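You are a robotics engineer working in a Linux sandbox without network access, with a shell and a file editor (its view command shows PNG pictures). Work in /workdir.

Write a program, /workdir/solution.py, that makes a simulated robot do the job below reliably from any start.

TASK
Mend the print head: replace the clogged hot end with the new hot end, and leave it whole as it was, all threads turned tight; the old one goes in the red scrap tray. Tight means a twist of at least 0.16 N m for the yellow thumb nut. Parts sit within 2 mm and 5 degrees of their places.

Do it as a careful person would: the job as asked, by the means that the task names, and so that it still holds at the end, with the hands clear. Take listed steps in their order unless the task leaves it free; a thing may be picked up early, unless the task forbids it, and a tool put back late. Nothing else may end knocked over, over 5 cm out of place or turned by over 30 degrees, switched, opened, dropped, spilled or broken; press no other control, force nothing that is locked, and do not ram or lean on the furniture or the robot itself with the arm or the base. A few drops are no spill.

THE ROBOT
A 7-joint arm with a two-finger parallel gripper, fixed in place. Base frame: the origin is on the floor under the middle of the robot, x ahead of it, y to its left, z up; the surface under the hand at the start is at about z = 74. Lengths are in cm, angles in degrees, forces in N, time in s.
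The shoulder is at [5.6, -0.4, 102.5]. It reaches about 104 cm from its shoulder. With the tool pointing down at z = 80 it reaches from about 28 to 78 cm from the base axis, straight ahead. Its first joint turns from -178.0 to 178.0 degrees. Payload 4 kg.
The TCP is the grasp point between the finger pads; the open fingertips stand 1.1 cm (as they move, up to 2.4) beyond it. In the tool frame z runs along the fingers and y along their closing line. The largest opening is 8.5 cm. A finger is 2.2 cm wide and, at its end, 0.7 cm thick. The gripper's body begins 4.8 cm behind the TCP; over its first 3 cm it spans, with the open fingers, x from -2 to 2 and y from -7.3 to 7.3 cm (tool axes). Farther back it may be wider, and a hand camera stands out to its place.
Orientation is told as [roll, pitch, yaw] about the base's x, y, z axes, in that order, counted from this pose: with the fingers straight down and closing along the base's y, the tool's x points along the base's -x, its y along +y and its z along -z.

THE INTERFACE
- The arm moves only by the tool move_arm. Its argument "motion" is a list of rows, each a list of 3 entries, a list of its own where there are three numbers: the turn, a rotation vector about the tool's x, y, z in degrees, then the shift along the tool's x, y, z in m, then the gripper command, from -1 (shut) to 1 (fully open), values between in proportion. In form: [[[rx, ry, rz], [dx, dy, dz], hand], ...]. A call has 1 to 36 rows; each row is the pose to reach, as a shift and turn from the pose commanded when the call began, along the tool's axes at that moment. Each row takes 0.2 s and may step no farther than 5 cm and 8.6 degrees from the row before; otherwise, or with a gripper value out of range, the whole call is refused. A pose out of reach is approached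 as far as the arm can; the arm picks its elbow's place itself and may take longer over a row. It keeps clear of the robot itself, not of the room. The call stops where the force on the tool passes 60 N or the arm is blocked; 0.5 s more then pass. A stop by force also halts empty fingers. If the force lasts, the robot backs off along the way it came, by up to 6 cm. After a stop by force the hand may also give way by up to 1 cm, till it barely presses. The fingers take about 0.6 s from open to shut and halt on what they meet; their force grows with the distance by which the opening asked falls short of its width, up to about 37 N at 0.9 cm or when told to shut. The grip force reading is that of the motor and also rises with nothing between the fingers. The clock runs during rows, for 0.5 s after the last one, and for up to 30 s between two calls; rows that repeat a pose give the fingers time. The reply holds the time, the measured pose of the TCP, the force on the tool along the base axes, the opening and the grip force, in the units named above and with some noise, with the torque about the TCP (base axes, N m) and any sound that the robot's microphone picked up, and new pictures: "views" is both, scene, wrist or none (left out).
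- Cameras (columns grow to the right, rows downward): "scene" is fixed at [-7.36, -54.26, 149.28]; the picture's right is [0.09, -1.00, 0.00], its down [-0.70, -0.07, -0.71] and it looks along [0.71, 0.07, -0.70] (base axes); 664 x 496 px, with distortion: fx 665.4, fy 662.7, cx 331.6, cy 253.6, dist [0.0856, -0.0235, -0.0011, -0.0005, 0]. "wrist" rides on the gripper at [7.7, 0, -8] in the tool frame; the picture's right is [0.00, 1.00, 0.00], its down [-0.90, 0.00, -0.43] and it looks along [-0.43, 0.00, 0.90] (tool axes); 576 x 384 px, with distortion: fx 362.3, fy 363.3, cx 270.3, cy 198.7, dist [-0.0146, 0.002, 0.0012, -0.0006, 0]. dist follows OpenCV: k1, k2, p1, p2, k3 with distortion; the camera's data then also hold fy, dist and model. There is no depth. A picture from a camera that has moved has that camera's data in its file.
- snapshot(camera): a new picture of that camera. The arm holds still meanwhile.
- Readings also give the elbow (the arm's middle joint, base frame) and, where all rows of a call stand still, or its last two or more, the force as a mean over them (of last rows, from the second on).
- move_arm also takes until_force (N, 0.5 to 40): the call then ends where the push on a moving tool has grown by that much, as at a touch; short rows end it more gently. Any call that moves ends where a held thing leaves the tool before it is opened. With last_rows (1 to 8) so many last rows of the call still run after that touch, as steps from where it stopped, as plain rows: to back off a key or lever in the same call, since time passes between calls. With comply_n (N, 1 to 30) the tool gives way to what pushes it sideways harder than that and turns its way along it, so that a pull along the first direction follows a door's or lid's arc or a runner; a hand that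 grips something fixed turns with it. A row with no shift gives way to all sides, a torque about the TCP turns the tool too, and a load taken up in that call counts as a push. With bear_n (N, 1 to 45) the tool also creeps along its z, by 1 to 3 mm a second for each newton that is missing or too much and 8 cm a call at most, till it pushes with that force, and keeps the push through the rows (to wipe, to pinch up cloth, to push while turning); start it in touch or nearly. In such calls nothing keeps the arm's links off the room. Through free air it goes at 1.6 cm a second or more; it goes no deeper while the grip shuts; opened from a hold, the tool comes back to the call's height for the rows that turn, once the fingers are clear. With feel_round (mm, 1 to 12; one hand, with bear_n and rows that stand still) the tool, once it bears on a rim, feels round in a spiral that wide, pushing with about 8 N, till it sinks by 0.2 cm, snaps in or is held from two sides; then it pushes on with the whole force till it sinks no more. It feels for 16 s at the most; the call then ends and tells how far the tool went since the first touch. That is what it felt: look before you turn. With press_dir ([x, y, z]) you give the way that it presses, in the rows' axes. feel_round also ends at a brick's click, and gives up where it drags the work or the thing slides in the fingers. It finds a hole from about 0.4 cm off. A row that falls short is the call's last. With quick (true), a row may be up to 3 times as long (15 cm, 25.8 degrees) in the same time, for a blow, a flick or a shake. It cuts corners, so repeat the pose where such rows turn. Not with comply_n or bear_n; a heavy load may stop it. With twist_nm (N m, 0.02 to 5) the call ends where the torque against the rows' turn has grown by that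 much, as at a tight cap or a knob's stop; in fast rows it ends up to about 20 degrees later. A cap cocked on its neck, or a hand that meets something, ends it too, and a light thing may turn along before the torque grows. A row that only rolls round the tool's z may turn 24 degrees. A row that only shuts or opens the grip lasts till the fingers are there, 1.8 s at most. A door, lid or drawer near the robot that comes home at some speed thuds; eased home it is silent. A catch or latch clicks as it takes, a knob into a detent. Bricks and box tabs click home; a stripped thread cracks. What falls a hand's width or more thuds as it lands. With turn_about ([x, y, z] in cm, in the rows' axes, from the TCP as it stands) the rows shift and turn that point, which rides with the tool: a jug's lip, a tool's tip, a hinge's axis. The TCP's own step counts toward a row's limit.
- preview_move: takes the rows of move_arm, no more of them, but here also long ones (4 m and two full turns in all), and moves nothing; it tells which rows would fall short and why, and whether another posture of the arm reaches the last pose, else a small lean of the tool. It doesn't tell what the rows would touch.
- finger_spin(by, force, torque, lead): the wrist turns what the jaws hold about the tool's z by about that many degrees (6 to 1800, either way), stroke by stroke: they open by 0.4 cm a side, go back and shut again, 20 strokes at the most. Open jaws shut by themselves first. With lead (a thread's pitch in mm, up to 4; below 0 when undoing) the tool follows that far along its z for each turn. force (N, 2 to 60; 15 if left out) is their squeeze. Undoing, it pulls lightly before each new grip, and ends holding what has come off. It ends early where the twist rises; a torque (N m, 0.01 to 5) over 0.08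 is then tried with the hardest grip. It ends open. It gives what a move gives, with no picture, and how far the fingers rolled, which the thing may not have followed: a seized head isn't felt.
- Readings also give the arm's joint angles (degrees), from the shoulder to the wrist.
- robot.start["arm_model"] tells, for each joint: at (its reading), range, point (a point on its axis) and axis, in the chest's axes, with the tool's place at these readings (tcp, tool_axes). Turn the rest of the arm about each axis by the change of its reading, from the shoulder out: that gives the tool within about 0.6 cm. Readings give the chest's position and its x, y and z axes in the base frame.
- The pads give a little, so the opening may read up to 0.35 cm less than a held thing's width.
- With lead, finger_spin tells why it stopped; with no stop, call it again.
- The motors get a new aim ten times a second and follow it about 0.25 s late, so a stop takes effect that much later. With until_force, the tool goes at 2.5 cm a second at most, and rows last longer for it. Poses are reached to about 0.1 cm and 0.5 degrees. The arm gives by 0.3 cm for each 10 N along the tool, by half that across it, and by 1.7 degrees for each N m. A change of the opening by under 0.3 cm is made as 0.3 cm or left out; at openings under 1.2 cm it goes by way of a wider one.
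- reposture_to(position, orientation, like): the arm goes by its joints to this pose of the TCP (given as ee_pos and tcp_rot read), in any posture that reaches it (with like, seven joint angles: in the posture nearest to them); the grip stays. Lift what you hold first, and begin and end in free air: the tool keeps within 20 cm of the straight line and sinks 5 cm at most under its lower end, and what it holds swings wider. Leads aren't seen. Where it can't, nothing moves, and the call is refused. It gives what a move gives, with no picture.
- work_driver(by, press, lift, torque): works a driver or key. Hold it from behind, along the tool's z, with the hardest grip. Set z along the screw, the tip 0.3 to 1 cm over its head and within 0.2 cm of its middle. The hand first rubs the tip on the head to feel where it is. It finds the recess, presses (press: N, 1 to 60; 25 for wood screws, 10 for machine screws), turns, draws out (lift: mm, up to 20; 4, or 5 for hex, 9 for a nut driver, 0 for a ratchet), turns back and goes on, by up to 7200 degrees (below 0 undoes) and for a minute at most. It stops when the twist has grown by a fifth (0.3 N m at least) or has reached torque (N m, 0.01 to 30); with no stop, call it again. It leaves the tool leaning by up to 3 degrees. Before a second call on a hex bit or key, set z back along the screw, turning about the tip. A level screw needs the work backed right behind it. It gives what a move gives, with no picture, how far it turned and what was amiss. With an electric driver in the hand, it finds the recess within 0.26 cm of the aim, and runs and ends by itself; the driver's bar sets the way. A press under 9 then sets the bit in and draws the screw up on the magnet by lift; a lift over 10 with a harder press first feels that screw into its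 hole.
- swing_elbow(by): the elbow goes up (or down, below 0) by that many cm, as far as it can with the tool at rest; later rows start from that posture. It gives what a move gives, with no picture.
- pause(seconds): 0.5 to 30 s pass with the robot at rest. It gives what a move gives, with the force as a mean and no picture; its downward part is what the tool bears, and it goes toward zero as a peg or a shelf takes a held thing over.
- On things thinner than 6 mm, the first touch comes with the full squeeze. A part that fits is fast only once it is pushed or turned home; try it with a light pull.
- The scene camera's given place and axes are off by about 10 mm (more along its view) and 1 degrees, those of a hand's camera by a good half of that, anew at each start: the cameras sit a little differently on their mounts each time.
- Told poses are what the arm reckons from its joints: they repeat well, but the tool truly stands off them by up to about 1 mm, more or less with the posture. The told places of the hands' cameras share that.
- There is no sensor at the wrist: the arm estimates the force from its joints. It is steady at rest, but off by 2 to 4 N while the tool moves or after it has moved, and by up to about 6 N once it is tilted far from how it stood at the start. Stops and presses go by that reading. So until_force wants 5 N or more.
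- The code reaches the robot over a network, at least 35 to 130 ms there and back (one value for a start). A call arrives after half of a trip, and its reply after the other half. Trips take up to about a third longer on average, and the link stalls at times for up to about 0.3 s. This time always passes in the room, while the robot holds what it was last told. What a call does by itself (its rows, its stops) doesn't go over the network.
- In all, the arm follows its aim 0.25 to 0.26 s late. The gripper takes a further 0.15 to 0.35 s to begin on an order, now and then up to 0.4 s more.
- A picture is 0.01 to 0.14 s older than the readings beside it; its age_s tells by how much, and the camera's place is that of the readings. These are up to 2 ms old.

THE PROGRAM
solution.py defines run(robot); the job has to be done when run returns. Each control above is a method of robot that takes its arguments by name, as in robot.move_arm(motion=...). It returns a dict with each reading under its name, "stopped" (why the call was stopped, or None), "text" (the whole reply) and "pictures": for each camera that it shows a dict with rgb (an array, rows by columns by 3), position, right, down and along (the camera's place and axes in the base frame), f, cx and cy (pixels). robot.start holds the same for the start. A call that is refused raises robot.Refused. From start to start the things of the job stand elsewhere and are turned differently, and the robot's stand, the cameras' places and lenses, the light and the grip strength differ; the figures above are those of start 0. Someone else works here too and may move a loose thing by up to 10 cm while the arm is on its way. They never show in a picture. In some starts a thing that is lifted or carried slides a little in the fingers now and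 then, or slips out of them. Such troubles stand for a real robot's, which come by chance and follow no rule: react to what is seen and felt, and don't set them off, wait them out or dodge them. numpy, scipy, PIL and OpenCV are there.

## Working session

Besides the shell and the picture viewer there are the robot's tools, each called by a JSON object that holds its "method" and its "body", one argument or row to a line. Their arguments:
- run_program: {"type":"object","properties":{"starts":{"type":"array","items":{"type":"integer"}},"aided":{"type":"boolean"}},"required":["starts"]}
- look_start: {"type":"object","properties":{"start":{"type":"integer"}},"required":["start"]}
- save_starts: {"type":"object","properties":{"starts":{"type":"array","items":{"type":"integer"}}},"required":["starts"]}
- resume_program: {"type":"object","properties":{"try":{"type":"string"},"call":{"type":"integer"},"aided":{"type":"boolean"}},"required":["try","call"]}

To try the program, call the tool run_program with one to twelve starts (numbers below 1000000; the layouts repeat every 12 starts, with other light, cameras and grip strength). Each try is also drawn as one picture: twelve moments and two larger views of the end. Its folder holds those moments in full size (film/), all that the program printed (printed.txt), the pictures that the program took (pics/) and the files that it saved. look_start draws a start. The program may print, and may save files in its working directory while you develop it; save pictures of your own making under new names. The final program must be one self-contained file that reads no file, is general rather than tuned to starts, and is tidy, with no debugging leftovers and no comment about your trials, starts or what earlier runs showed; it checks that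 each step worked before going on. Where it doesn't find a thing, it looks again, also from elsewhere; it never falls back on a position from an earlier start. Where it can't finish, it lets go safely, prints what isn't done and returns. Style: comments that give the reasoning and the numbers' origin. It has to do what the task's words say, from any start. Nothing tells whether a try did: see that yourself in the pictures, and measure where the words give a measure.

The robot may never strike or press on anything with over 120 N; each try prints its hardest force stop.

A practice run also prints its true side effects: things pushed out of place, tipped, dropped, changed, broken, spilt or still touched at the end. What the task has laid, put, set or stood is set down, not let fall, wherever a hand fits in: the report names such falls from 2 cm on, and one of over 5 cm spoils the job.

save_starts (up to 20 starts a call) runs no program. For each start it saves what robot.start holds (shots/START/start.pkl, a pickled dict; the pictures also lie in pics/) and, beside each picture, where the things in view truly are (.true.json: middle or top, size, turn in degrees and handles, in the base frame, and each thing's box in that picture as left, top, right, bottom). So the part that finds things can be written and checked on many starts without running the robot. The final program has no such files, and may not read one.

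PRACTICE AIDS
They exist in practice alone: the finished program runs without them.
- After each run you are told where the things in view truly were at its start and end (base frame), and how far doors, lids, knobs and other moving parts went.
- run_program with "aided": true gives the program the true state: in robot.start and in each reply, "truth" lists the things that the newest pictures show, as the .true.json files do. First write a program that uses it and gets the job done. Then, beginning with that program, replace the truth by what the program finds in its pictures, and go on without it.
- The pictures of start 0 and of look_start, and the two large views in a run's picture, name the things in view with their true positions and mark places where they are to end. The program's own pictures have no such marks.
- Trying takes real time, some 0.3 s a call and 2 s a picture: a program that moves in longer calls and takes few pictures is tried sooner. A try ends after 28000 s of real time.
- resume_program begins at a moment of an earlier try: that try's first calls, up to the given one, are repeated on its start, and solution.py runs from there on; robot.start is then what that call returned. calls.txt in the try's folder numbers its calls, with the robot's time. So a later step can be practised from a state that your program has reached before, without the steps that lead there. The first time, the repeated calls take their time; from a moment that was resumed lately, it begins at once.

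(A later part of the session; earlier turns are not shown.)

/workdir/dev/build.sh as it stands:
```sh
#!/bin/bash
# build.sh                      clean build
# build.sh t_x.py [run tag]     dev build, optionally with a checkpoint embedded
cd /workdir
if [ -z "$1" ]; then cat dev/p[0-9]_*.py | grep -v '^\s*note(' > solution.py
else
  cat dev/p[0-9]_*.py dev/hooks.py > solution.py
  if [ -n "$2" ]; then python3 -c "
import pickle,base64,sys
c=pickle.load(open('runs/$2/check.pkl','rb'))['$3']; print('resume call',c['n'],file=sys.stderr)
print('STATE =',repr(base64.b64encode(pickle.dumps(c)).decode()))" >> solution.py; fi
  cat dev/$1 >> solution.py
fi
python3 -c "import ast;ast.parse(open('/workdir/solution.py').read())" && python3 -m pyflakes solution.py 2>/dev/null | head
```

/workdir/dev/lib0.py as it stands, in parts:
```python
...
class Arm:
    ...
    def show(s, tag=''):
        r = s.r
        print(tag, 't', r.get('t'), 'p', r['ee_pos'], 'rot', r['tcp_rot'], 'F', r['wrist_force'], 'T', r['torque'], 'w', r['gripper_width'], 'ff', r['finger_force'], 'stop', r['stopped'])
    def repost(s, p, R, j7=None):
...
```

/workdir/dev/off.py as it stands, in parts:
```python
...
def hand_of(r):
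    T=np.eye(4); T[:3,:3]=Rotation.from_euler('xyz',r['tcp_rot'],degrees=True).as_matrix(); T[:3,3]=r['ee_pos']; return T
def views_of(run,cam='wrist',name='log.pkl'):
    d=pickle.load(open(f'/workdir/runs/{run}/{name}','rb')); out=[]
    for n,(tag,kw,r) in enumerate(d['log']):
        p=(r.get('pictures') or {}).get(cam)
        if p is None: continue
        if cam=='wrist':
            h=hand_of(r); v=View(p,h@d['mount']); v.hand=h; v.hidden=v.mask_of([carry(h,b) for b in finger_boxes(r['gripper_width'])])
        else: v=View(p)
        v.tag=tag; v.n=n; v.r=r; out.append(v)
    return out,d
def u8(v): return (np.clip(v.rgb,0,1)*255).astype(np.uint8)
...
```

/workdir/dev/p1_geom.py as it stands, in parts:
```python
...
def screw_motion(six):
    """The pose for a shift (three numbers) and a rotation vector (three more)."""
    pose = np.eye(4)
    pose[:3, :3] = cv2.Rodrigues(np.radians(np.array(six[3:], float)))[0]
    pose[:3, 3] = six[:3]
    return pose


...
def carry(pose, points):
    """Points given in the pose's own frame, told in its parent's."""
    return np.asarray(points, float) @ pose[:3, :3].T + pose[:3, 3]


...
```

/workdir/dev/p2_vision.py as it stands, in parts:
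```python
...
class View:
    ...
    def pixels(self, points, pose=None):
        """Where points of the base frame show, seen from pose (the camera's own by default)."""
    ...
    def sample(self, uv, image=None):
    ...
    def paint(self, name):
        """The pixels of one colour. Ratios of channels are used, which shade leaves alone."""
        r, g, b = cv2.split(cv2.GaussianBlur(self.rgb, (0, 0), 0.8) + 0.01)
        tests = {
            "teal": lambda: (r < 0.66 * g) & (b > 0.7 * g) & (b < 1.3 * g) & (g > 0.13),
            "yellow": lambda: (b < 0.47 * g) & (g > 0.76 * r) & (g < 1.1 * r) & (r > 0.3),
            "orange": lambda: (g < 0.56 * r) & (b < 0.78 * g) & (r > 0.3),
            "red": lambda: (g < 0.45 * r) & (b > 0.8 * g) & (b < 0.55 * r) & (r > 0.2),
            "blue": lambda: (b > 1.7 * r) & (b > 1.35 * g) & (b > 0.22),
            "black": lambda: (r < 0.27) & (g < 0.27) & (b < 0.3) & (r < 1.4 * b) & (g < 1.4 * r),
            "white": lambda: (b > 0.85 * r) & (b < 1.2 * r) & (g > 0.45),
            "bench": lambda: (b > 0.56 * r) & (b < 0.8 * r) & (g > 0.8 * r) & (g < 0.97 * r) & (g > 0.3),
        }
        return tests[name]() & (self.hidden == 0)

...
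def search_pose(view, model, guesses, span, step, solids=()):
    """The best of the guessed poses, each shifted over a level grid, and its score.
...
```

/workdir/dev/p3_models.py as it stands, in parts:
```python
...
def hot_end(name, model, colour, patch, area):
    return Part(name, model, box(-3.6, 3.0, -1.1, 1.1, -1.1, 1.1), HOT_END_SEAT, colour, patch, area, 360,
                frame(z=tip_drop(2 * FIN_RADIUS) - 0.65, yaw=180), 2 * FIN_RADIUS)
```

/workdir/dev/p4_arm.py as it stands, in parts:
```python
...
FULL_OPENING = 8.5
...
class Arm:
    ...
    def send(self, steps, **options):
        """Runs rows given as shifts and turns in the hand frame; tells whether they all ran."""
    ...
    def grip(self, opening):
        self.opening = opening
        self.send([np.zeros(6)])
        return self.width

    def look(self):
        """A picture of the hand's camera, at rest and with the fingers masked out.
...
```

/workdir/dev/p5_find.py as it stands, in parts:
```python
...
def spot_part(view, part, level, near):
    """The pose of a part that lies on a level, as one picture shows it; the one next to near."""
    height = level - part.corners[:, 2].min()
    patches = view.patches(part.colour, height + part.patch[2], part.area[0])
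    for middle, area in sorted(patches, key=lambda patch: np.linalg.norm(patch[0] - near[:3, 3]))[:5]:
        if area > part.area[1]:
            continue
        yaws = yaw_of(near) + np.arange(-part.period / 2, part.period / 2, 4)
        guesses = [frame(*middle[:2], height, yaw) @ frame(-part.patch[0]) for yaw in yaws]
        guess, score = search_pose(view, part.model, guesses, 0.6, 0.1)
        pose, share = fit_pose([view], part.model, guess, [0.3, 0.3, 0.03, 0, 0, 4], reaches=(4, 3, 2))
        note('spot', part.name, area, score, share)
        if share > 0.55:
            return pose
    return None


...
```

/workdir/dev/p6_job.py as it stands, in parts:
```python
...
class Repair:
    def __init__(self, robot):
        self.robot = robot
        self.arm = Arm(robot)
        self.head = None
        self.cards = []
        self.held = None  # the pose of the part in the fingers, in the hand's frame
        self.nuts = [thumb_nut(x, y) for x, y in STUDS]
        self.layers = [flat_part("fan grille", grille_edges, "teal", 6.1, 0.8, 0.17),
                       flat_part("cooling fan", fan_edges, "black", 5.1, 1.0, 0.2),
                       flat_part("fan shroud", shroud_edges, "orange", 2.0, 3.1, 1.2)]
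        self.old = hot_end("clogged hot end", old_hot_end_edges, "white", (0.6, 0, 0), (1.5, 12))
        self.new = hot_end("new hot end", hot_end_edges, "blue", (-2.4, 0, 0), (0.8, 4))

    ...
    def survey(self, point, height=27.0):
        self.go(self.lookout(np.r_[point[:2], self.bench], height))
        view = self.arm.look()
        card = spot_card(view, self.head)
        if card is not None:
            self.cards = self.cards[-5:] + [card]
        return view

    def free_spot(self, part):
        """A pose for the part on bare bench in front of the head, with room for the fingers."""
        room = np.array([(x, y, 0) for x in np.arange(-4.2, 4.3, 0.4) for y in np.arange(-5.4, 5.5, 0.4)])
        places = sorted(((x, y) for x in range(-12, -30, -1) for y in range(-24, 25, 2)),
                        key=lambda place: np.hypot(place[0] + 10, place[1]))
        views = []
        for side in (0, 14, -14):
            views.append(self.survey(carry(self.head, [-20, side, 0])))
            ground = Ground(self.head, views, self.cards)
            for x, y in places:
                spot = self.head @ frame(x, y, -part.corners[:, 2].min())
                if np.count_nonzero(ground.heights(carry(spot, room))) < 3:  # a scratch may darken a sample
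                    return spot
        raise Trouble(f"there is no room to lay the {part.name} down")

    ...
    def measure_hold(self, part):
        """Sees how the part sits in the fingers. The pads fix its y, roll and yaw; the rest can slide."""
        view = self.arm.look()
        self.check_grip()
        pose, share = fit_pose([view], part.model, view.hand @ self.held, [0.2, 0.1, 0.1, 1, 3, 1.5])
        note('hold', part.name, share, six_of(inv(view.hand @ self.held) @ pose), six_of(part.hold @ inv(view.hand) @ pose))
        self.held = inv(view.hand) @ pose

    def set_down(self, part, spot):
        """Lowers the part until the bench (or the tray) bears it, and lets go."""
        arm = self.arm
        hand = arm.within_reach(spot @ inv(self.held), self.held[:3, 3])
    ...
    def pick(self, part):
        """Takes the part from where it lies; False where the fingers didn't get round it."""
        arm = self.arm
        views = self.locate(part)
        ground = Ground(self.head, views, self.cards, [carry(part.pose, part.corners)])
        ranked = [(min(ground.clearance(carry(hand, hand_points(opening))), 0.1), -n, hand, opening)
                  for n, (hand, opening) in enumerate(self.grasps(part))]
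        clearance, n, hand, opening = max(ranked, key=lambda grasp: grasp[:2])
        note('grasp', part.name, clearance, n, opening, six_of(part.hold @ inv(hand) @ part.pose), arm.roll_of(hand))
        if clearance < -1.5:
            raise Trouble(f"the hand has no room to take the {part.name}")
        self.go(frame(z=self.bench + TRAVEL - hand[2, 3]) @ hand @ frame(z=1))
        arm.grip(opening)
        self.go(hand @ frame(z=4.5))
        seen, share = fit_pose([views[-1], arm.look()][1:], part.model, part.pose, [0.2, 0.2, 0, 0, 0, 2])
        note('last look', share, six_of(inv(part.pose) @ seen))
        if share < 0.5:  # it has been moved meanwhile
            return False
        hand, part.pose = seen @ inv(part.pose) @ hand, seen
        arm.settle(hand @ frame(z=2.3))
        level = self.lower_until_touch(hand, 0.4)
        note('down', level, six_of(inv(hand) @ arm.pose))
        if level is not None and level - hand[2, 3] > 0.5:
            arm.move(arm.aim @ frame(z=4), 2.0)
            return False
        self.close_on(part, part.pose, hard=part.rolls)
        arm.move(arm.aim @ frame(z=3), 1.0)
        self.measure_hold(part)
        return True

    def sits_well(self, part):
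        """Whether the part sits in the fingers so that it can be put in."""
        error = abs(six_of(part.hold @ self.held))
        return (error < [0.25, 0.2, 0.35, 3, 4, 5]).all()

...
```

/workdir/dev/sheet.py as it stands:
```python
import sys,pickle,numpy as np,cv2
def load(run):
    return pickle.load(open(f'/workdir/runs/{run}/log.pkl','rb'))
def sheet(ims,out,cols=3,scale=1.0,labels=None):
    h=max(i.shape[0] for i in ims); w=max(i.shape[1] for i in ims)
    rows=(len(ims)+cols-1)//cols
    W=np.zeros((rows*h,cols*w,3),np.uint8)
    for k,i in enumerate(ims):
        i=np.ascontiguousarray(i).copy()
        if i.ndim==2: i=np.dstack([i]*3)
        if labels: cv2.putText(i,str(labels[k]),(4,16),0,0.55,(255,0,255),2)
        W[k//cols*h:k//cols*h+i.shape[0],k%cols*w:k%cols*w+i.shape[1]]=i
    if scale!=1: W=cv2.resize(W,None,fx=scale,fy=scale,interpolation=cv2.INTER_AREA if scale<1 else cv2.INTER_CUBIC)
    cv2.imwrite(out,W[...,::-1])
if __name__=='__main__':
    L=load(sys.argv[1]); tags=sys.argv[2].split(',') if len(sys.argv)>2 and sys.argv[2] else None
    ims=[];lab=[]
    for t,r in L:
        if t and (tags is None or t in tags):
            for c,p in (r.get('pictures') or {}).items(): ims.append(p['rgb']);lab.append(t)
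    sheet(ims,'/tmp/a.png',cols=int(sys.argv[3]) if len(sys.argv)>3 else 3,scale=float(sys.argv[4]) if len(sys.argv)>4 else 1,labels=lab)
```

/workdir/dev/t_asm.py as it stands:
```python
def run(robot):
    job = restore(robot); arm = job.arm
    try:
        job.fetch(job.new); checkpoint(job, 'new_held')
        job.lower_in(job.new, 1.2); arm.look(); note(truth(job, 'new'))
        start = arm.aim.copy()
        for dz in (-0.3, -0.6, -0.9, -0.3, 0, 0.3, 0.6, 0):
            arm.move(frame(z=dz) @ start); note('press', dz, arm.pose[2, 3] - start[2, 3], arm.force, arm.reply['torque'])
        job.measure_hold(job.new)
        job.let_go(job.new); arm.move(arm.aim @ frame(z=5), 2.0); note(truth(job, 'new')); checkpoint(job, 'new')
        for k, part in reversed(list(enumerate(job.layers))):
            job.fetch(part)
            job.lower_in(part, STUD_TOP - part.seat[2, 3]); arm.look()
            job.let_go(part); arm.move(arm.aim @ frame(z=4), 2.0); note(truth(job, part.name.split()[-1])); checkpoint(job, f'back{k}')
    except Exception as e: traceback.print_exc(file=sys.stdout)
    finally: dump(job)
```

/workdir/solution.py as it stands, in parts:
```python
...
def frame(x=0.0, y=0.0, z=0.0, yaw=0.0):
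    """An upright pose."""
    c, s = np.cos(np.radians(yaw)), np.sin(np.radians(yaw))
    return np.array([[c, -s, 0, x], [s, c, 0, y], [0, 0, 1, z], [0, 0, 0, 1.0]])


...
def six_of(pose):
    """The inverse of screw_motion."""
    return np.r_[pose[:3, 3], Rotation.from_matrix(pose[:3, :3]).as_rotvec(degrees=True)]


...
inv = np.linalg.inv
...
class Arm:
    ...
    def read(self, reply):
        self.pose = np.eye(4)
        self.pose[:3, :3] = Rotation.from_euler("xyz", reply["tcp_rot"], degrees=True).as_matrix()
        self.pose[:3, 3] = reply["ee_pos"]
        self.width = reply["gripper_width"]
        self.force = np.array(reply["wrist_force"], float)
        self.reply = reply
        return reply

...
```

```bash
cd /workdir && cat runs/012_start14/notes.txt; wc -l solution.py; cat > dev/show.py <<'E'
# show.py RUN [filter] [last n] [cols] [scale]: contact sheet of wrist pictures
exec(open('/workdir/dev/off.py').read())
a=sys.argv[1:]+[None]*5
V,d=views_of(a[0]); V=[v for v in V if (a[1] or '') in v.tag]
if a[2]: V=eval('V['+a[2]+']')
sheet([u8(v) for v in V],'/tmp/a.png',int(a[3] or 3),float(a[4] or 1),[v.tag.replace('/look/send:move_arm','')[:50] for v in V])
E
cat > dev/calls.py <<'E'
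exec(open('/workdir/dev/off.py').read())
d=pickle.load(open(f'/workdir/runs/{sys.argv[1]}/log.pkl','rb')); a,b=int(sys.argv[2]),int(sys.argv[3])
for tag,kw,r in d['log'][1:]:
    if a<=int(tag.split()[0])<=b and 'ee_pos' in r:
        s=six_of(inv(d['head'])@hand_of(r)@frame(yaw=180))
        print(tag.replace('/send:move_arm','')[:48].ljust(48),r['t'],np.round(s[:3],2),np.round(s[3:],1),'F',r['wrist_force'],'Tz',r['torque'][2],'w',r['gripper_width'],r['finger_force'],(r['stopped'] or '')[:70])
E
python3 dev/calls.py 012_start14 268 311; python3 dev/show.py 012_start14 '' 1:
```

```text
[260] spot new hot end 2.009 0.946 0.684
[266] spot new hot end 1.851 0.981 0.8
[266] located new hot end 0.844 [10.707  2.234  1.098  0.     0.    73.859]
[266] grasp new hot end 0.1 -10 3.4 [-0.003  0.057 -0.294 10.98   0.657 -0.063] 86.668
[272] last look 0.92 [-0.023 -0.005  0.     0.     0.     0.137]
[276] down None [ 0.006 -0.05  -0.021  0.02  -0.161 -0.056]
[279] hold new hot end 1.0 [ 0.    -0.012  0.008 -0.    -0.073  0.155] [ 0.005  0.004 -0.318 10.998  0.463 -0.343]
[285] set down new hot end 0.016
[293] spot new hot end 1.661 0.99 0.985
[297] spot new hot end 1.919 0.997 0.614
[297] located new hot end 0.587 [-25.731  -7.964   1.1     0.      0.    176.225]
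[297] grasp new hot end 0.1 0 3.4 [ 0.  0.  0.  0.  0. -0.] -148.926
[304] last look 0.54 [-0.19  -0.001  0.     0.     0.     0.588]
[310] down None [-0.064  0.014  0.056 -0.1   -0.2   -0.078]
1277 solution.py
268 fetch/pick/go/travel/glide/move              493.0 [10.17  2.29 14.5 ] [-9.  -7.5 73.9] F [0.8, 0.1, 1.5] Tz -0.08 w 3.52 0.1 
269 fetch/pick/grip                              494.5 [10.24  2.35 14.5 ] [-9.  -7.5 73.8] F [0.0, -0.4, 2.0] Tz -0.03 w 3.52 0.0 
270 fetch/pick/go/travel/move                    495.5 [ 9.53  2.48 13.55] [-9.8 -8.2 73.7] F [-0.2, -1.1, 1.7] Tz -0.04 w 3.52 0.1 
271 fetch/pick/go/travel/glide/move              496.5 [9.55 2.51 7.58] [-9.1 -7.5 73.7] F [0.3, -1.4, 1.4] Tz -0.04 w 3.52 0.0 
272 fetch/pick/look                              497.3 [9.53 2.5  7.5 ] [-9.1 -7.5 73.7] F [0.2, -1.6, 0.8] Tz 0.03 w 3.52 0.2 
273 fetch/pick/settle/glide/move                 498.3 [9.96 2.42 5.28] [-9.  -7.5 73.7] F [-0.2, -0.5, 2.8] Tz 0.12 w 3.52 0.1 
274 fetch/pick/settle/move                       499.1 [9.92 2.31 5.74] [-9.1 -7.5 73.7] F [0.8, -0.4, 1.5] Tz 0.02 w 3.52 0.1 
275 fetch/pick/settle/glide/move                 499.8 [9.96 2.35 5.37] [-9.1 -7.5 73.7] F [0.6, -0.4, 2.7] Tz 0.01 w 3.52 0.1 
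276 fetch/pick/lower_until_touch/move            501.6 [10.34  2.29  3.07] [-9.1 -7.5 73.7] F [-0.2, 0.5, 3.0] Tz -0.11 w 3.52 0.1 
277 fetch/pick/close_on/grip                     502.8 [10.34  2.29  3.12] [-9.1 -7.6 74.2] F [-0.6, 0.6, 2.5] Tz -0.02 w 2.2 36.9 
278 fetch/pick/move                              504.2 [9.78 2.34 6.08] [-9.1 -7.6 74.2] F [0.6, -0.9, -0.9] Tz -0.07 w 2.2 36.8 
279 fetch/pick/measure_hold/look                 505.0 [9.79 2.35 6.05] [-9.1 -7.6 74.2] F [0.6, -0.8, -1.0] Tz -0.06 w 2.2 36.5 
280 fetch/set_down/go/travel/rise/move           506.2 [ 9.78  2.37 13.44] [-10.4  -8.8  73.7] F [0.8, -1.0, 1.3] Tz -0.01 w 2.2 36.3 
281 fetch/set_down/go/travel/move                509.5 [-21.08  -7.66  13.54] [-10.9  -0.3   0.5] F [0.4, -0.7, -0.4] Tz 0.05 w 2.2 36.5 
282 fetch/set_down/go/travel/glide/move          510.9 [-21.04  -7.71   5.1 ] [-10.9  -0.3   0.6] F [1.1, -1.4, 2.2] Tz 0.02 w 2.2 37.0 
283 fetch/set_down/lower_until_touch/move        514.1 [-21.01  -7.74   3.14] [-10.9  -0.4   0.6] F [1.8, -1.0, 3.0] Tz 0.02 w 2.2 36.6 stopped in row 13: the force on the tool changed by as much as was ask
284 fetch/set_down/lower_until_touch/move        515.1 [-21.01  -7.73   3.13] [-11.   -0.7   0.6] F [1.7, -1.8, 6.1] Tz 0.03 w 2.2 36.8 
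285 fetch/set_down/lower_until_touch/move        515.9 [-21.04  -7.7    3.14] [-10.9  -0.4   0.6] F [1.5, -1.3, 3.2] Tz 0.0 w 2.2 36.3 
286 fetch/set_down/let_go/grip                   517.1 [-21.03  -7.69   3.13] [-10.9  -0.4   0.6] F [1.4, -1.4, 2.5] Tz 0.0 w 3.48 0.1 
287 fetch/set_down/move                          518.0 [-21.06  -6.9    7.08] [-10.9  -0.5   0.6] F [0.8, -0.8, -0.1] Tz -0.26 w 3.48 0.1 
288 fetch/free_spot/survey/go/travel/rise/move   520.2 [-21.13  -6.9   27.  ] [-10.9  -0.5   0.6] F [0.9, -1.6, 1.3] Tz -0.09 w 3.48 0.1 
289 fetch/free_spot/survey/go/travel/glide/move  522.0 [-24.64   2.13  26.95] [ -4.  -19.9 -22.9] F [1.2, -2.1, 2.1] Tz 0.18 w 3.48 0.1 
290 fetch/free_spot/survey/go/travel/glide/move  522.7 [-24.61   1.94  26.98] [ -4.1 -19.8 -23.4] F [1.4, -0.3, 1.9] Tz -0.01 w 3.48 0.1 
291 fetch/free_spot/survey/look                  523.5 [-24.61   1.94  26.98] [ -4.1 -19.8 -23.4] F [1.4, -0.4, 2.0] Tz -0.01 w 3.48 0.1 
292 fetch/pick/locate/survey/go/travel/glide/mov 525.4 [-25.2   -5.35  27.02] [ -5.6 -19.6 -31.4] F [1.2, -0.3, 1.8] Tz -0.07 w 3.48 0.1 
293 fetch/pick/locate/survey/look                526.9 [-25.27  -5.43  27.04] [ -5.6 -19.6 -31.4] F [1.7, -0.3, 1.9] Tz -0.12 w 3.48 0.1 
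294 fetch/pick/locate/survey/go/travel/glide/mov 528.5 [-27.17  -8.57  13.98] [ -6.3 -18.9 -36. ] F [0.2, 0.8, 2.7] Tz -0.06 w 3.48 0.1 
295 fetch/pick/locate/survey/look                529.3 [-27.19  -8.55  14.02] [ -6.3 -19.  -36. ] F [0.1, 0.3, 2.5] Tz -0.04 w 3.48 0.1 
296 fetch/pick/locate/survey/go/travel/glide/mov 530.3 [-23.3   -2.46  14.03] [ -5.1 -19.8 -27.3] F [-1.0, -1.1, 1.2] Tz 0.1 w 3.48 0.0 
297 fetch/pick/locate/survey/look                531.0 [-23.33  -2.43  14.06] [ -4.9 -19.8 -27.3] F [-0.3, -0.3, 1.1] Tz 0.14 w 3.48 0.2 
298 fetch/pick/go/travel/rise/move               532.6 [-23.29  -2.47  14.56] [ -4.9 -19.8 -27.3] F [0.0, 0.9, -0.1] Tz -0.21 w 3.48 0.1 
299 fetch/pick/go/travel/glide/move              537.2 [-25.56  -7.49  14.53] [  -2.8   -0.2 -169.8] F [2.8, -0.9, 1.7] Tz -0.05 w 3.48 0.1 
300 fetch/pick/go/travel/glide/move              538.1 [-25.72  -8.01  14.56] [  0.1  -0.2 176. ] F [0.9, -1.5, 0.6] Tz -0.05 w 3.48 0.0 
301 fetch/pick/grip                              538.9 [-25.73  -7.99  14.53] [  0.1  -0.2 176.2] F [0.9, -1.9, 0.6] Tz -0.03 w 3.48 0.1 
302 fetch/pick/go/travel/move                    539.7 [-25.77  -7.95  13.53] [  0.3  -0.2 176.2] F [0.9, -1.5, 2.0] Tz 0.08 w 3.48 0.0 
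303 fetch/pick/go/travel/glide/move              540.8 [-25.82  -8.     7.31] [  0.3  -0.2 176.2] F [0.2, -0.4, 1.1] Tz -0.06 w 3.48 0.0 
304 fetch/pick/look                              541.6 [-25.78  -7.98   7.35] [  0.1  -0.2 176.2] F [0.2, -0.4, 1.1] Tz -0.06 w 3.48 0.0 
305 fetch/pick/settle/glide/move                 542.6 [-25.58  -8.     5.05] [  0.3  -0.3 176.7] F [0.2, -1.5, 2.0] Tz 0.31 w 3.48 0.0 
306 fetch/pick/settle/move                       543.4 [-25.47  -7.99   5.62] [ -0.5   0.2 176.7] F [-0.4, -0.7, 0.0] Tz -0.07 w 3.48 0.2 
307 fetch/pick/settle/glide/move                 544.2 [-25.49  -7.96   5.18] [ -0.3   0.2 176.7] F [0.2, -1.6, 1.3] Tz 0.16 w 3.48 0.1 
308 fetch/pick/settle/move                       545.0 [-25.52  -8.     5.61] [ -0.5   0.2 176.7] F [0.2, -0.8, -0.4] Tz -0.08 w 3.48 0.0 
309 fetch/pick/settle/glide/move                 545.7 [-25.51  -7.96   5.15] [ -0.3   0.2 176.7] F [0.3, -0.4, 1.5] Tz 0.11 w 3.48 0.0 
310 fetch/pick/lower_until_touch/move            547.5 [-25.6   -7.96   2.89] [ -0.3   0.2 176.7] F [0.0, -0.2, 3.1] Tz -0.08 w 3.48 0.0 
311 fetch/pick/close_on/grip                     548.7 [-25.55  -8.03   2.89] [ -0.3   0.2 176.7] F [-0.1, 0.2, 2.7] Tz -0.1 w 0.0 29.5 
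```

View /tmp/a.png

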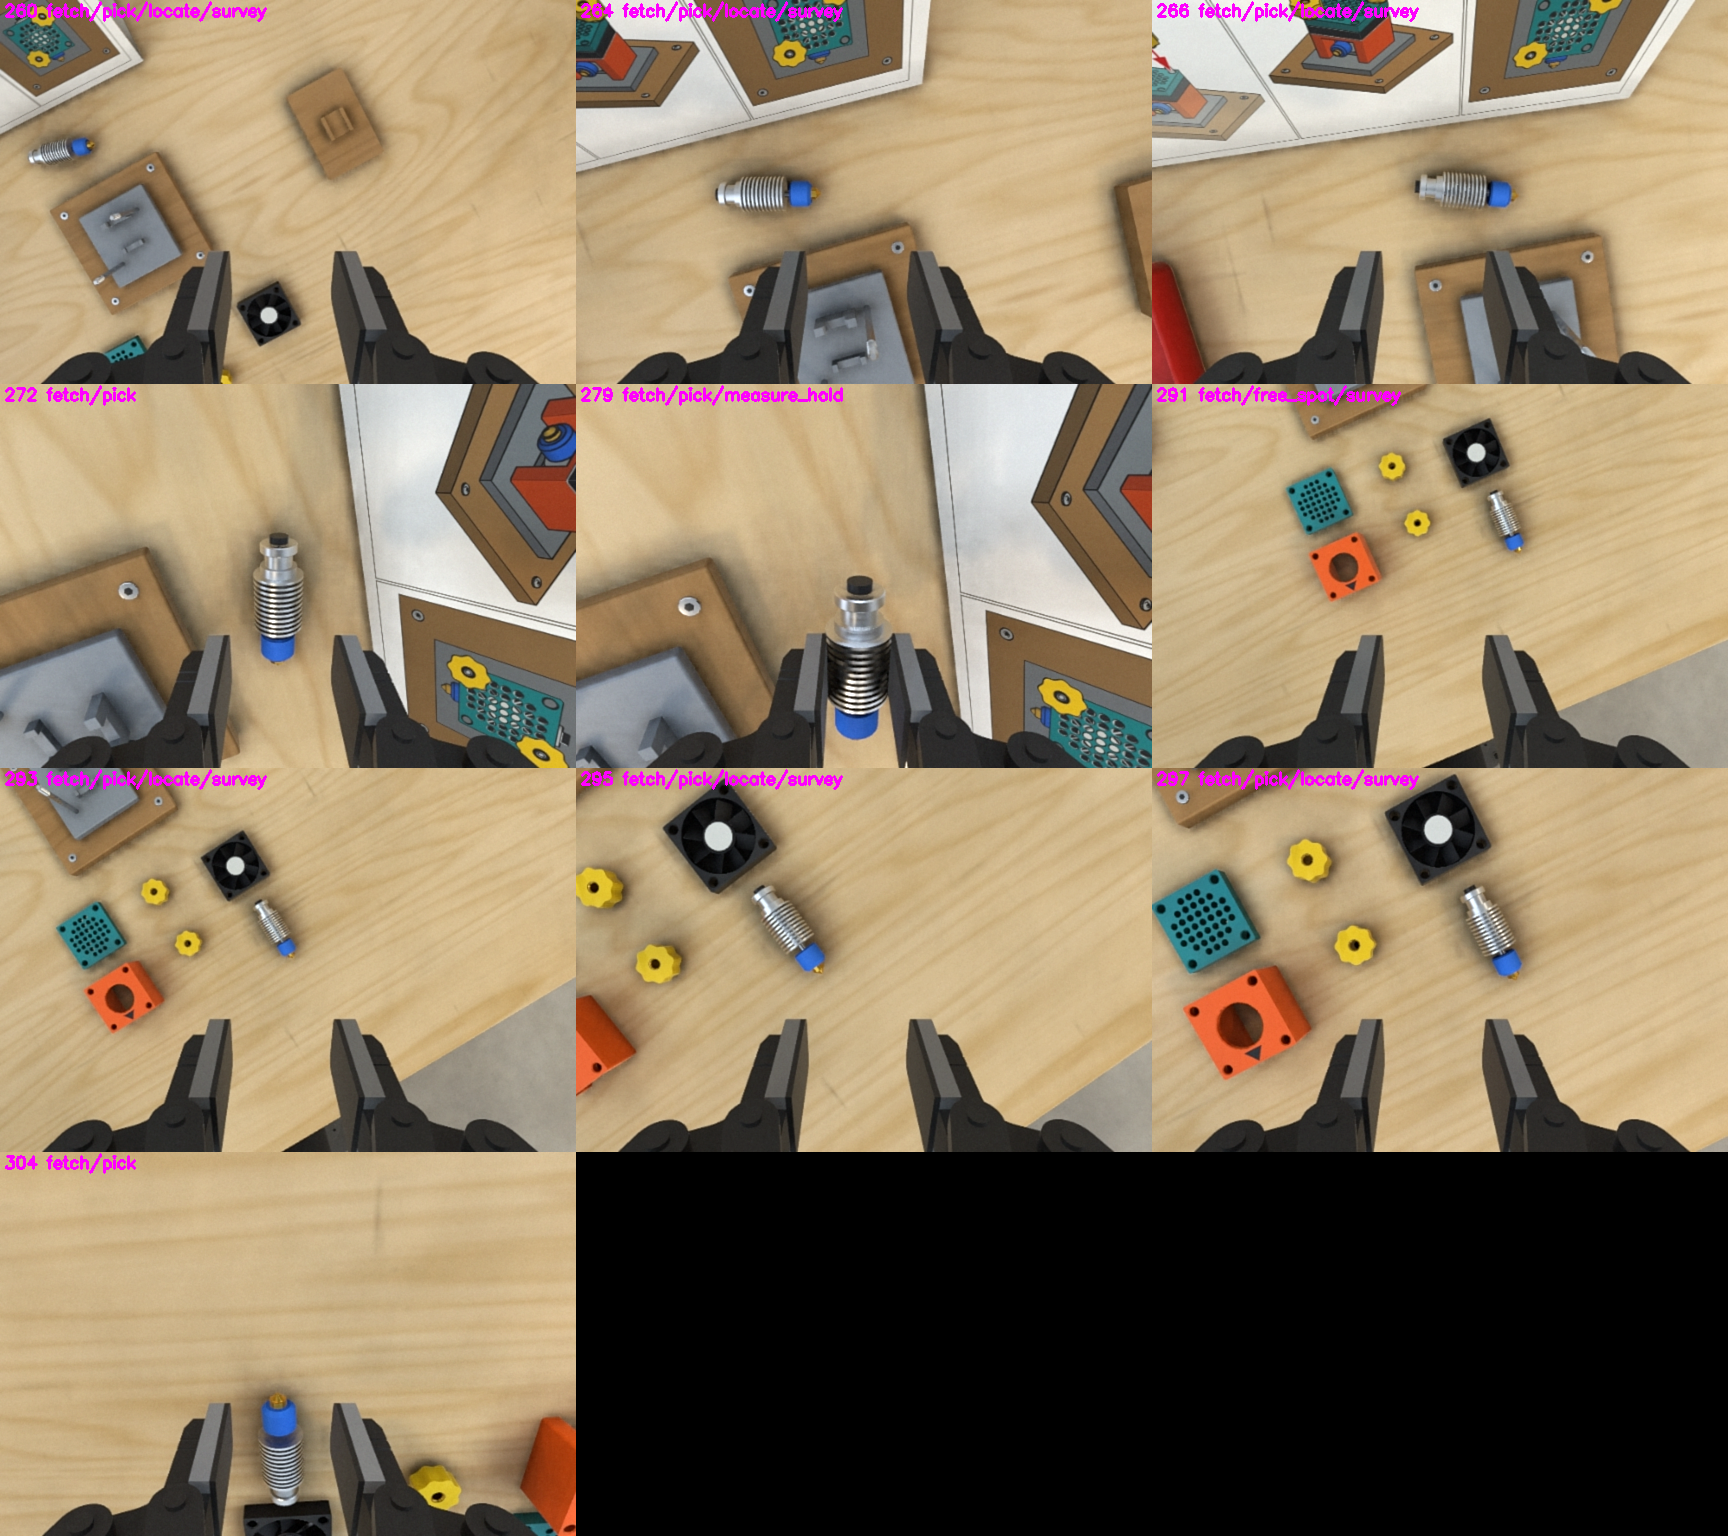

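```bash
cd /workdir && python3 - <<'E'
def sub(f,a,b):
    s=open('/workdir/dev/'+f).read(); assert s.count(a)==1,(f,a,s.count(a)); open('/workdir/dev/'+f,'w').write(s.replace(a,b))
sub('p2_vision.py','''            "white":''','''            "steel": lambda: (b > 0.83 * r) & (b < 1.25 * r) & (g > 0.27),
            "white":''')
sub('p5_find.py','''        guess, score = search_pose(view, part.model, guesses, 0.6, 0.1)
''','''        if part.rolls:  # the sock alone looks the same both ways; the steel body tells which
            steel, axis = np.uint8(view.paint("steel")), np.outer(np.linspace(-1.1, 2.4, 15), [1, 0, 0])
            guesses = [g for g in guesses if view.sample(view.pixels(carry(g, axis)).round(), steel).mean() > 0.6]
            if not guesses:
                continue
        guess, score = search_pose(view, part.model, guesses, 0.6, 0.1)
''')
sub('p6_job.py','''        room = np.array([(x, y, 0) for x in np.arange(-4.2, 4.3, 0.4) for y in np.arange(-5.4, 5.5, 0.4)])
''','''        half = abs(part.corners).max(0) + [2.5, 3.3, 0]
        room = np.array([(x, y, 0) for x in np.linspace(-1, 1, 25) for y in np.linspace(-1, 1, 25)]) * half
''')
sub('p6_job.py','''        view = self.arm.look()
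        card =''','''        if self.held is None:
            self.arm.grip(FULL_OPENING)  # out of the picture
        view = self.arm.look()
        card =''')
sub('p6_job.py','''        self.held = inv(view.hand) @ pose

''','''        self.held = inv(view.hand) @ pose
        if part.rolls:  # its roll means nothing, so it is counted from the fingers
            self.held = self.held @ screw_motion([0, 0, 0, np.degrees(np.arctan2(-self.held[2, 1], self.held[2, 2])), 0, 0])

''')
sub('p6_job.py','[0.25, 0.2, 0.35, 3, 4, 5]','[0.25, 0.2, 0.25, 3, 4, 5]')
sub('p6_job.py','old_hot_end_edges, "white"','old_hot_end_edges, "steel"')
sub('p6_job.py','[views[-1], arm.look()][1:]','[arm.look()]')
sub('p4_arm.py','''        self.opening = opening
        self.send([np.zeros(6)])
''','''        if opening != self.opening:
            self.opening = opening
            self.send([np.zeros(6)])
''')
E
cat > dev/sub.py <<'E'
def sub(f,a,b):
    s=open('/workdir/dev/'+f).read(); assert s.count(a)==1,(f,a,s.count(a)); open('/workdir/dev/'+f,'w').write(s.replace(a,b))
E
cat > /tmp/t4.py <<'E'
exec(open('/workdir/dev/off.py').read())
new=hot_end('new',hot_end_edges,'blue',(-2.4,0,0),(0.8,4))
V,d=views_of('012_start14'); H=d['head']
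for v in V[1:]:
    p=spot_part(v,new,H[2,3],H); print(v.tag[:20],None if p is None else six_of(inv(H)@p))
h=screw_motion([0,0,0,11,2,0])@frame(yaw=180)
h2=h @ screw_motion([0, 0, 0, np.degrees(np.arctan2(-h[2, 1], h[2, 2])), 0, 0]); print(h2)
note=lambda *a:0
for s in range(12,24):
    V,d=views_of(f'010_start{s}'); H=d['head']
    print([None if (p:=spot_part(v,new,H[2,3],H)) is None else six_of(inv(H)@p)[[0,1,5]].round(1).tolist() for v in V[-3:]])
E
python3 /tmp/t4.py; dev/build.sh t_asm.py 011_start14 old
```

```text
    spot new 2.01 0.85 0.71
260 fetch/pick/locat [10.42   2.306  1.1    0.     0.    82.13 ]
    spot new 1.92 0.99 0.93
264 fetch/pick/locat [10.691  2.254  1.095  0.     0.    73.949]
    spot new 1.85 0.98 0.8
266 fetch/pick/locat [10.715  2.224  1.098  0.     0.    73.934]
    spot new 1.79 0.87 0.94
272 fetch/pick/look/ [10.704  2.214  1.107  0.     0.    74.016]
    spot new 2.23 0.5 0.45
279 fetch/pick/measu None
    spot new 1.77 0.99 0.98
291 fetch/free_spot/ [-20.976  -8.11    1.1     0.      0.      0.296]
    spot new 1.66 0.99 0.98
293 fetch/pick/locat [-20.965  -8.097   1.1     0.      0.      0.392]
    spot new 1.87 1.0 1.0
295 fetch/pick/locat [-20.955  -8.106   1.096   0.      0.      0.273]
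    spot new 1.92 0.99 0.89
297 fetch/pick/locat [-20.998  -8.108   1.1     0.      0.      0.433]
    spot new 2.91 0.79 0.59
304 fetch/pick/look/ [-21.033  -7.711   1.101   0.      0.     10.214]
[[-0.999  0.003  0.035  0.   ]
 [-0.003 -1.     0.     0.   ]
 [ 0.035 -0.     0.999  0.   ]
 [ 0.     0.     0.     1.   ]]
[None, [10.8, -16.5, 19.8], [10.6, -16.6, 20.1]]
[None, [7.2, -15.1, 139.0], [7.2, -15.1, 138.9]]
[[10.7, 2.1, 74.2], None, [10.7, 2.2, 73.9]]
[None, [2.6, -19.4, -13.1], [2.7, -19.4, -12.0]]
[[-10.7, -6.1, 73.4], [-10.7, -6.0, 73.4], [-10.7, -6.0, 73.5]]
[[-14.7, -14.0, -37.0], [-14.6, -13.9, -37.0], [-14.6, -14.0, -37.0]]
[None, [-8.1, -23.1, -149.8], [-8.1, -23.1, -149.7]]
[[-9.1, -7.8, -172.7], [-9.1, -7.8, -171.6], [-9.0, -7.8, -171.2]]
[[0.9, 8.0, -117.8], [0.5, 7.7, -121.1], [0.9, 8.0, -118.9]]
[None, [-1.6, -34.8, -143.2], [-1.7, -34.8, -143.4]]
[[-8.4, 8.7, -162.2], [-8.2, 8.5, -158.2], [-8.3, 8.6, -161.8]]
[[-6.3, -14.5, -78.2], [-5.8, -14.3, -64.6], [-5.8, -14.3, -64.5]]resume call 255
```

{"method": "resume_program", "body": {
  "try": "runs/011_start14",
  "call": 255,
  "aided": true
}}

```text
start 14: the program ran to its end; ended at 811 s after 254 calls; force stops 0; side effects: none; picture: runs/013_start14/film.png
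truly, at the start (base frame, cm): new hot end middle [47.0, -65.6, 75.1], turned -61.0 degrees; orange fan shroud middle [38.2, -59.4, 77.5], turned -135.0 degrees; black cooling fan middle [38.2, -59.4, 79.6], turned -135.0 degrees; teal fan grille middle [38.2, -59.4, 80.5], turned -135.0 degrees; yellow thumb nut middle [38.2, -56.6, 81.6], turned -135.0 degrees; yellow thumb nut middle [38.2, -62.2, 81.6], turned -135.0 degrees; clogged hot end middle [38.0, -59.2, 77.5], turned -135.0 degrees; red scrap tray top [61.5, -41.7, 74.4], turned -132.0 degrees
truly, at the end (base frame, cm): new hot end middle [38.0, -59.3, 77.6], turned -133.0 degrees; orange fan shroud middle [16.9, -49.4, 75.5], turned -135.0 degrees; black cooling fan middle [22.7, -55.2, 74.5], turned -135.0 degrees; yellow thumb nut middle [29.8, -50.9, 74.7], turned 23.0 degrees; yellow thumb nut middle [25.5, -46.8, 74.7], turned 22.0 degrees; spare part rest middle [21.9, -75.7, 75.0], turned -135.0 degrees
Traceback (most recent call last):
  File "solution.py", line 1285, in run
    job.fetch(part)
    ~~~~~~~~~^^^^^^
  File "solution.py", line 1213, in fetch
    raise Trouble(f"the {part.name} can't be taken up properly")
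<run_path>.Trouble: the fan shroud can't be taken up properly
```

```bash
cd /workdir && cat runs/013_start14/notes.txt
```

```text
[261] spot new hot end 2.066 0.855 0.745
[265] spot new hot end 1.81 0.99 0.867
[265] located new hot end 0.891 [10.691  2.23   1.1    0.     0.    73.965]
[265] grasp new hot end 0.1 -10 3.4 [-0.003  0.057 -0.294 10.982  0.636 -0.061] 86.775
[271] last look 0.88 [-0.03  -0.01   0.     0.     0.    -0.027]
[275] down None [ 0.028 -0.034 -0.005  0.021 -0.088 -0.314]
[278] hold new hot end 1.0 [ 0.017 -0.013  0.009  0.    -0.493 -0.145] [ 0.057  0.003 -0.346 11.001  0.101  0.068]
[284] set down new hot end 0.011
[292] spot new hot end 1.664 0.993 0.969
[296] spot new hot end 1.92 0.994 0.862
[296] located new hot end 0.921 [-24.029  -5.892   1.096   0.      0.     -0.188]
[296] grasp new hot end 0.1 0 3.4 [ 0. -0.  0.  0.  0. -0.] 31.459
[302] last look 0.92 [-0.004 -0.013  0.     0.     0.     0.021]
[306] down None [-0.075  0.051  0.01   0.3   -0.2   -0.097]
[309] hold new hot end 0.971 [ 0.001 -0.016  0.011  0.    -0.513 -0.06 ] [-0.012  0.001 -0.03   0.3   -0.713  0.036]
[309] CHECKPOINT new_held t 542.2
[313] hold new hot end 1.0 [ 0.01  -0.002  0.005  0.    -0.271  0.004] [-0.001 -0.001 -0.025  0.    -0.984  0.037]
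[316] over [-0.015  0.023 -0.108 -0.004  0.084 -0.227] [ 0.8 -0.7  0.8]
[319] in new hot end 0.002 [-0.041 -0.047  0.013 -0.004  0.184 -0.227] [ 0.5 -0.2  2.3]
[321] [([38.0, -59.2, 77.5], -135.0, 8)]
[322] press -0.3 0.0 [-0.5  1.3  5.8] [0.14, -0.21, -0.04]
[323] press -0.6 0.01 [-2.3  4.  10.2] [0.12, -0.33, -0.03]
[324] press -0.9 -0.03 [-3.2  5.4 13.1] [0.15, -0.32, 0.0]
[325] press -0.3 -0.03 [-1.2  1.7  5.9] [0.14, -0.35, 0.03]
[326] press 0 -0.02 [ 0.1 -0.2  1.9] [0.14, -0.33, 0.0]
[327] press 0.3 0.3 [-0.2 -1.1 -0.9] [0.18, -0.15, -0.13]
[328] press 0.6 0.6 [ 0.7 -1.3 -0.8] [0.18, 0.23, -0.17]
[329] press 0 0.32 [-0.2 -0.3  4.3] [0.05, 0.05, 0.02]
[330] hold new hot end 1.0 [-0.021  0.     0.013 -0.    -0.311  0.042] [-0.023 -0.    -0.012  0.    -1.295  0.08 ]
[333] [([38.0, -59.3, 77.6], -133.0, 9)]
[333] CHECKPOINT new t 567.9
[339] spot fan shroud 24.096 0.998 1.0
[343] spot fan shroud 24.843 1.0 1.0
[343] located fan shroud 0.996 [-18.989   7.979   0.014   0.      0.     -0.156]
[343] grasp fan shroud 0.1 -3 6.2 [-0.  -0.  -0.3  0.   0.  -0. ] 13.639
[349] last look 0.0 [-0. -0.  0.  0.  0. -0.]
[356] spot fan shroud 24.804 0.998 0.955
[360] spot fan shroud 24.907 1.0 1.0
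[360] located fan shroud 1.0 [-19.031  14.72    0.019   0.      0.      2.925]
[360] grasp fan shroud 0.1 -3 6.2 [ 0.  -0.  -0.3  0.   0.  -0. ] 8.544
[366] last look 1.0 [-0.017 -0.006  0.     0.     0.     0.026]
[374] down None [ 0.04   0.038 -0.044 -0.     0.1    0.084]
[377] hold fan shroud 0.959 [-0.037 -0.035 -0.002  0.024  0.708  0.067] [-0.003  0.003 -0.279  0.025  0.808 -0.017]
[383] set down fan shroud 0.007
[391] spot fan shroud 24.317 0.998 1.0
[395] spot fan shroud 24.89 1.0 0.955
[395] located fan shroud 0.974 [-22.025  -8.002   0.002   0.      0.      0.088]
[395] grasp fan shroud 0.1 -1 6.2 [  0.   0.   0.  -0.  -0. -90.] 122.578
[401] last look 1.0 [-0.002 -0.009  0.     0.     0.     0.03 ]
[405] down None [ 0.008 -0.034  0.004  0.     0.1   -0.084]
[408] hold fan shroud 0.897 [-0.072  0.016  0.023 -0.215  0.62  -0.09 ] [  0.018   0.024   0.009   0.239   0.734 -90.006]
[414] set down fan shroud 0.014
[422] spot fan shroud 23.93 0.997 1.0
[426] spot fan shroud 24.826 1.0 1.0
[426] located fan shroud 1.0 [-20.073   7.932   0.015   0.      0.     -0.073]
[426] grasp fan shroud 0.1 -1 6.2 [ -0.   0.   0.  -0.  -0. -90.] 104.1
[432] last look 1.0 [-0.01   0.006  0.     0.     0.     0.037]
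[438] down None [ 0.06  -0.037  0.     0.101  0.2   -0.329]
[441] hold fan shroud 0.901 [-0.044 -0.     0.013 -0.359  0.42  -0.404] [  0.063   0.01   -0.008   0.125   0.219 -90.074]
[447] set down fan shroud 0.028
[455] spot fan shroud 24.354 0.997 1.0
[459] spot fan shroud 24.898 1.0 0.94
[459] located fan shroud 0.955 [-22.035  -8.002  -0.001   0.      0.      0.149]
[459] grasp fan shroud 0.1 -1 6.2 [  0.   0.   0.  -0.  -0. -90.] 122.644
[465] last look 1.0 [ 0.015 -0.012  0.     0.     0.     0.091]
[467] down None [-0.016 -0.006  0.017  0.2    0.     0.095]
[470] hold fan shroud 0.912 [-0.011  0.018  0.006 -0.27   0.542 -0.015] [  0.003   0.03   -0.011   0.371   0.795 -90.109]
[476] set down fan shroud 0.004
[484] spot fan shroud 23.884 0.997 1.0
[488] spot fan shroud 24.824 1.0 0.992
[488] located fan shroud 0.939 [-20.008   7.962   0.03    0.      0.     -0.269]
[488] grasp fan shroud 0.1 -1 6.2 [  0.   0.   0.  -0.  -0. -90.] 103.848
[494] last look 0.993 [-0.011  0.     0.     0.     0.    -0.008]
[498] down None [-0.057  0.011 -0.025 -0.2   -0.     0.112]
[501] hold fan shroud 0.833 [-0.015  0.017  0.001 -0.15   0.851 -0.158] [ -0.04    0.014   0.026   0.391   0.63  -89.869]
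[507] set down fan shroud 0.001
```

```bash
cd /workdir && cat > /tmp/t3.py <<'E'
exec(open('/workdir/dev/off.py').read())
cols=dict(bench=(90,70,30),white=(255,255,255),red=(255,0,0),teal=(0,255,200),yellow=(255,255,0),orange=(255,128,0),blue=(0,0,255),black=(128,0,128))
ims=[];lab=[]
V,d=views_of('013_start14')
for v in V:
    if v.tag.split()[0] in ('391','395','401','320','333','377'):
        m=np.zeros(v.rgb.shape,np.uint8)
        for k,c in cols.items(): m[v.paint(k)]=c
        ims+= [u8(v),m] if v.tag[:3] in('391','395','401') else [u8(v)]
        if v.tag[:3]=='395':
            u=v.pixels(carry(d['head'],[[-22,-8+y,0] for y in (3,3.3,3.6,4,4.5,5,-3,-3.3,-3.6,-4,-4.5,-5)])); c=v.sample(u); print(np.c_[c,c[:,1]/c[:,0],c[:,2]/c[:,0]])
sheet(ims,'/tmp/a.png',3,1)
E
python3 /tmp/t3.py
```

```text
[[0.551 0.443 0.336 0.804 0.61 ]
 [0.611 0.487 0.372 0.798 0.61 ]
 [0.64  0.522 0.398 0.816 0.622]
 [0.66  0.545 0.413 0.826 0.625]
 [0.701 0.583 0.431 0.832 0.615]
 [0.73  0.613 0.452 0.84  0.619]
 [0.944 0.394 0.159 0.417 0.168]
 [0.942 0.398 0.168 0.423 0.178]
 [0.546 0.402 0.274 0.737 0.503]
 [0.606 0.476 0.342 0.785 0.564]
 [0.631 0.501 0.36  0.794 0.571]
 [0.671 0.545 0.399 0.812 0.594]]
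```

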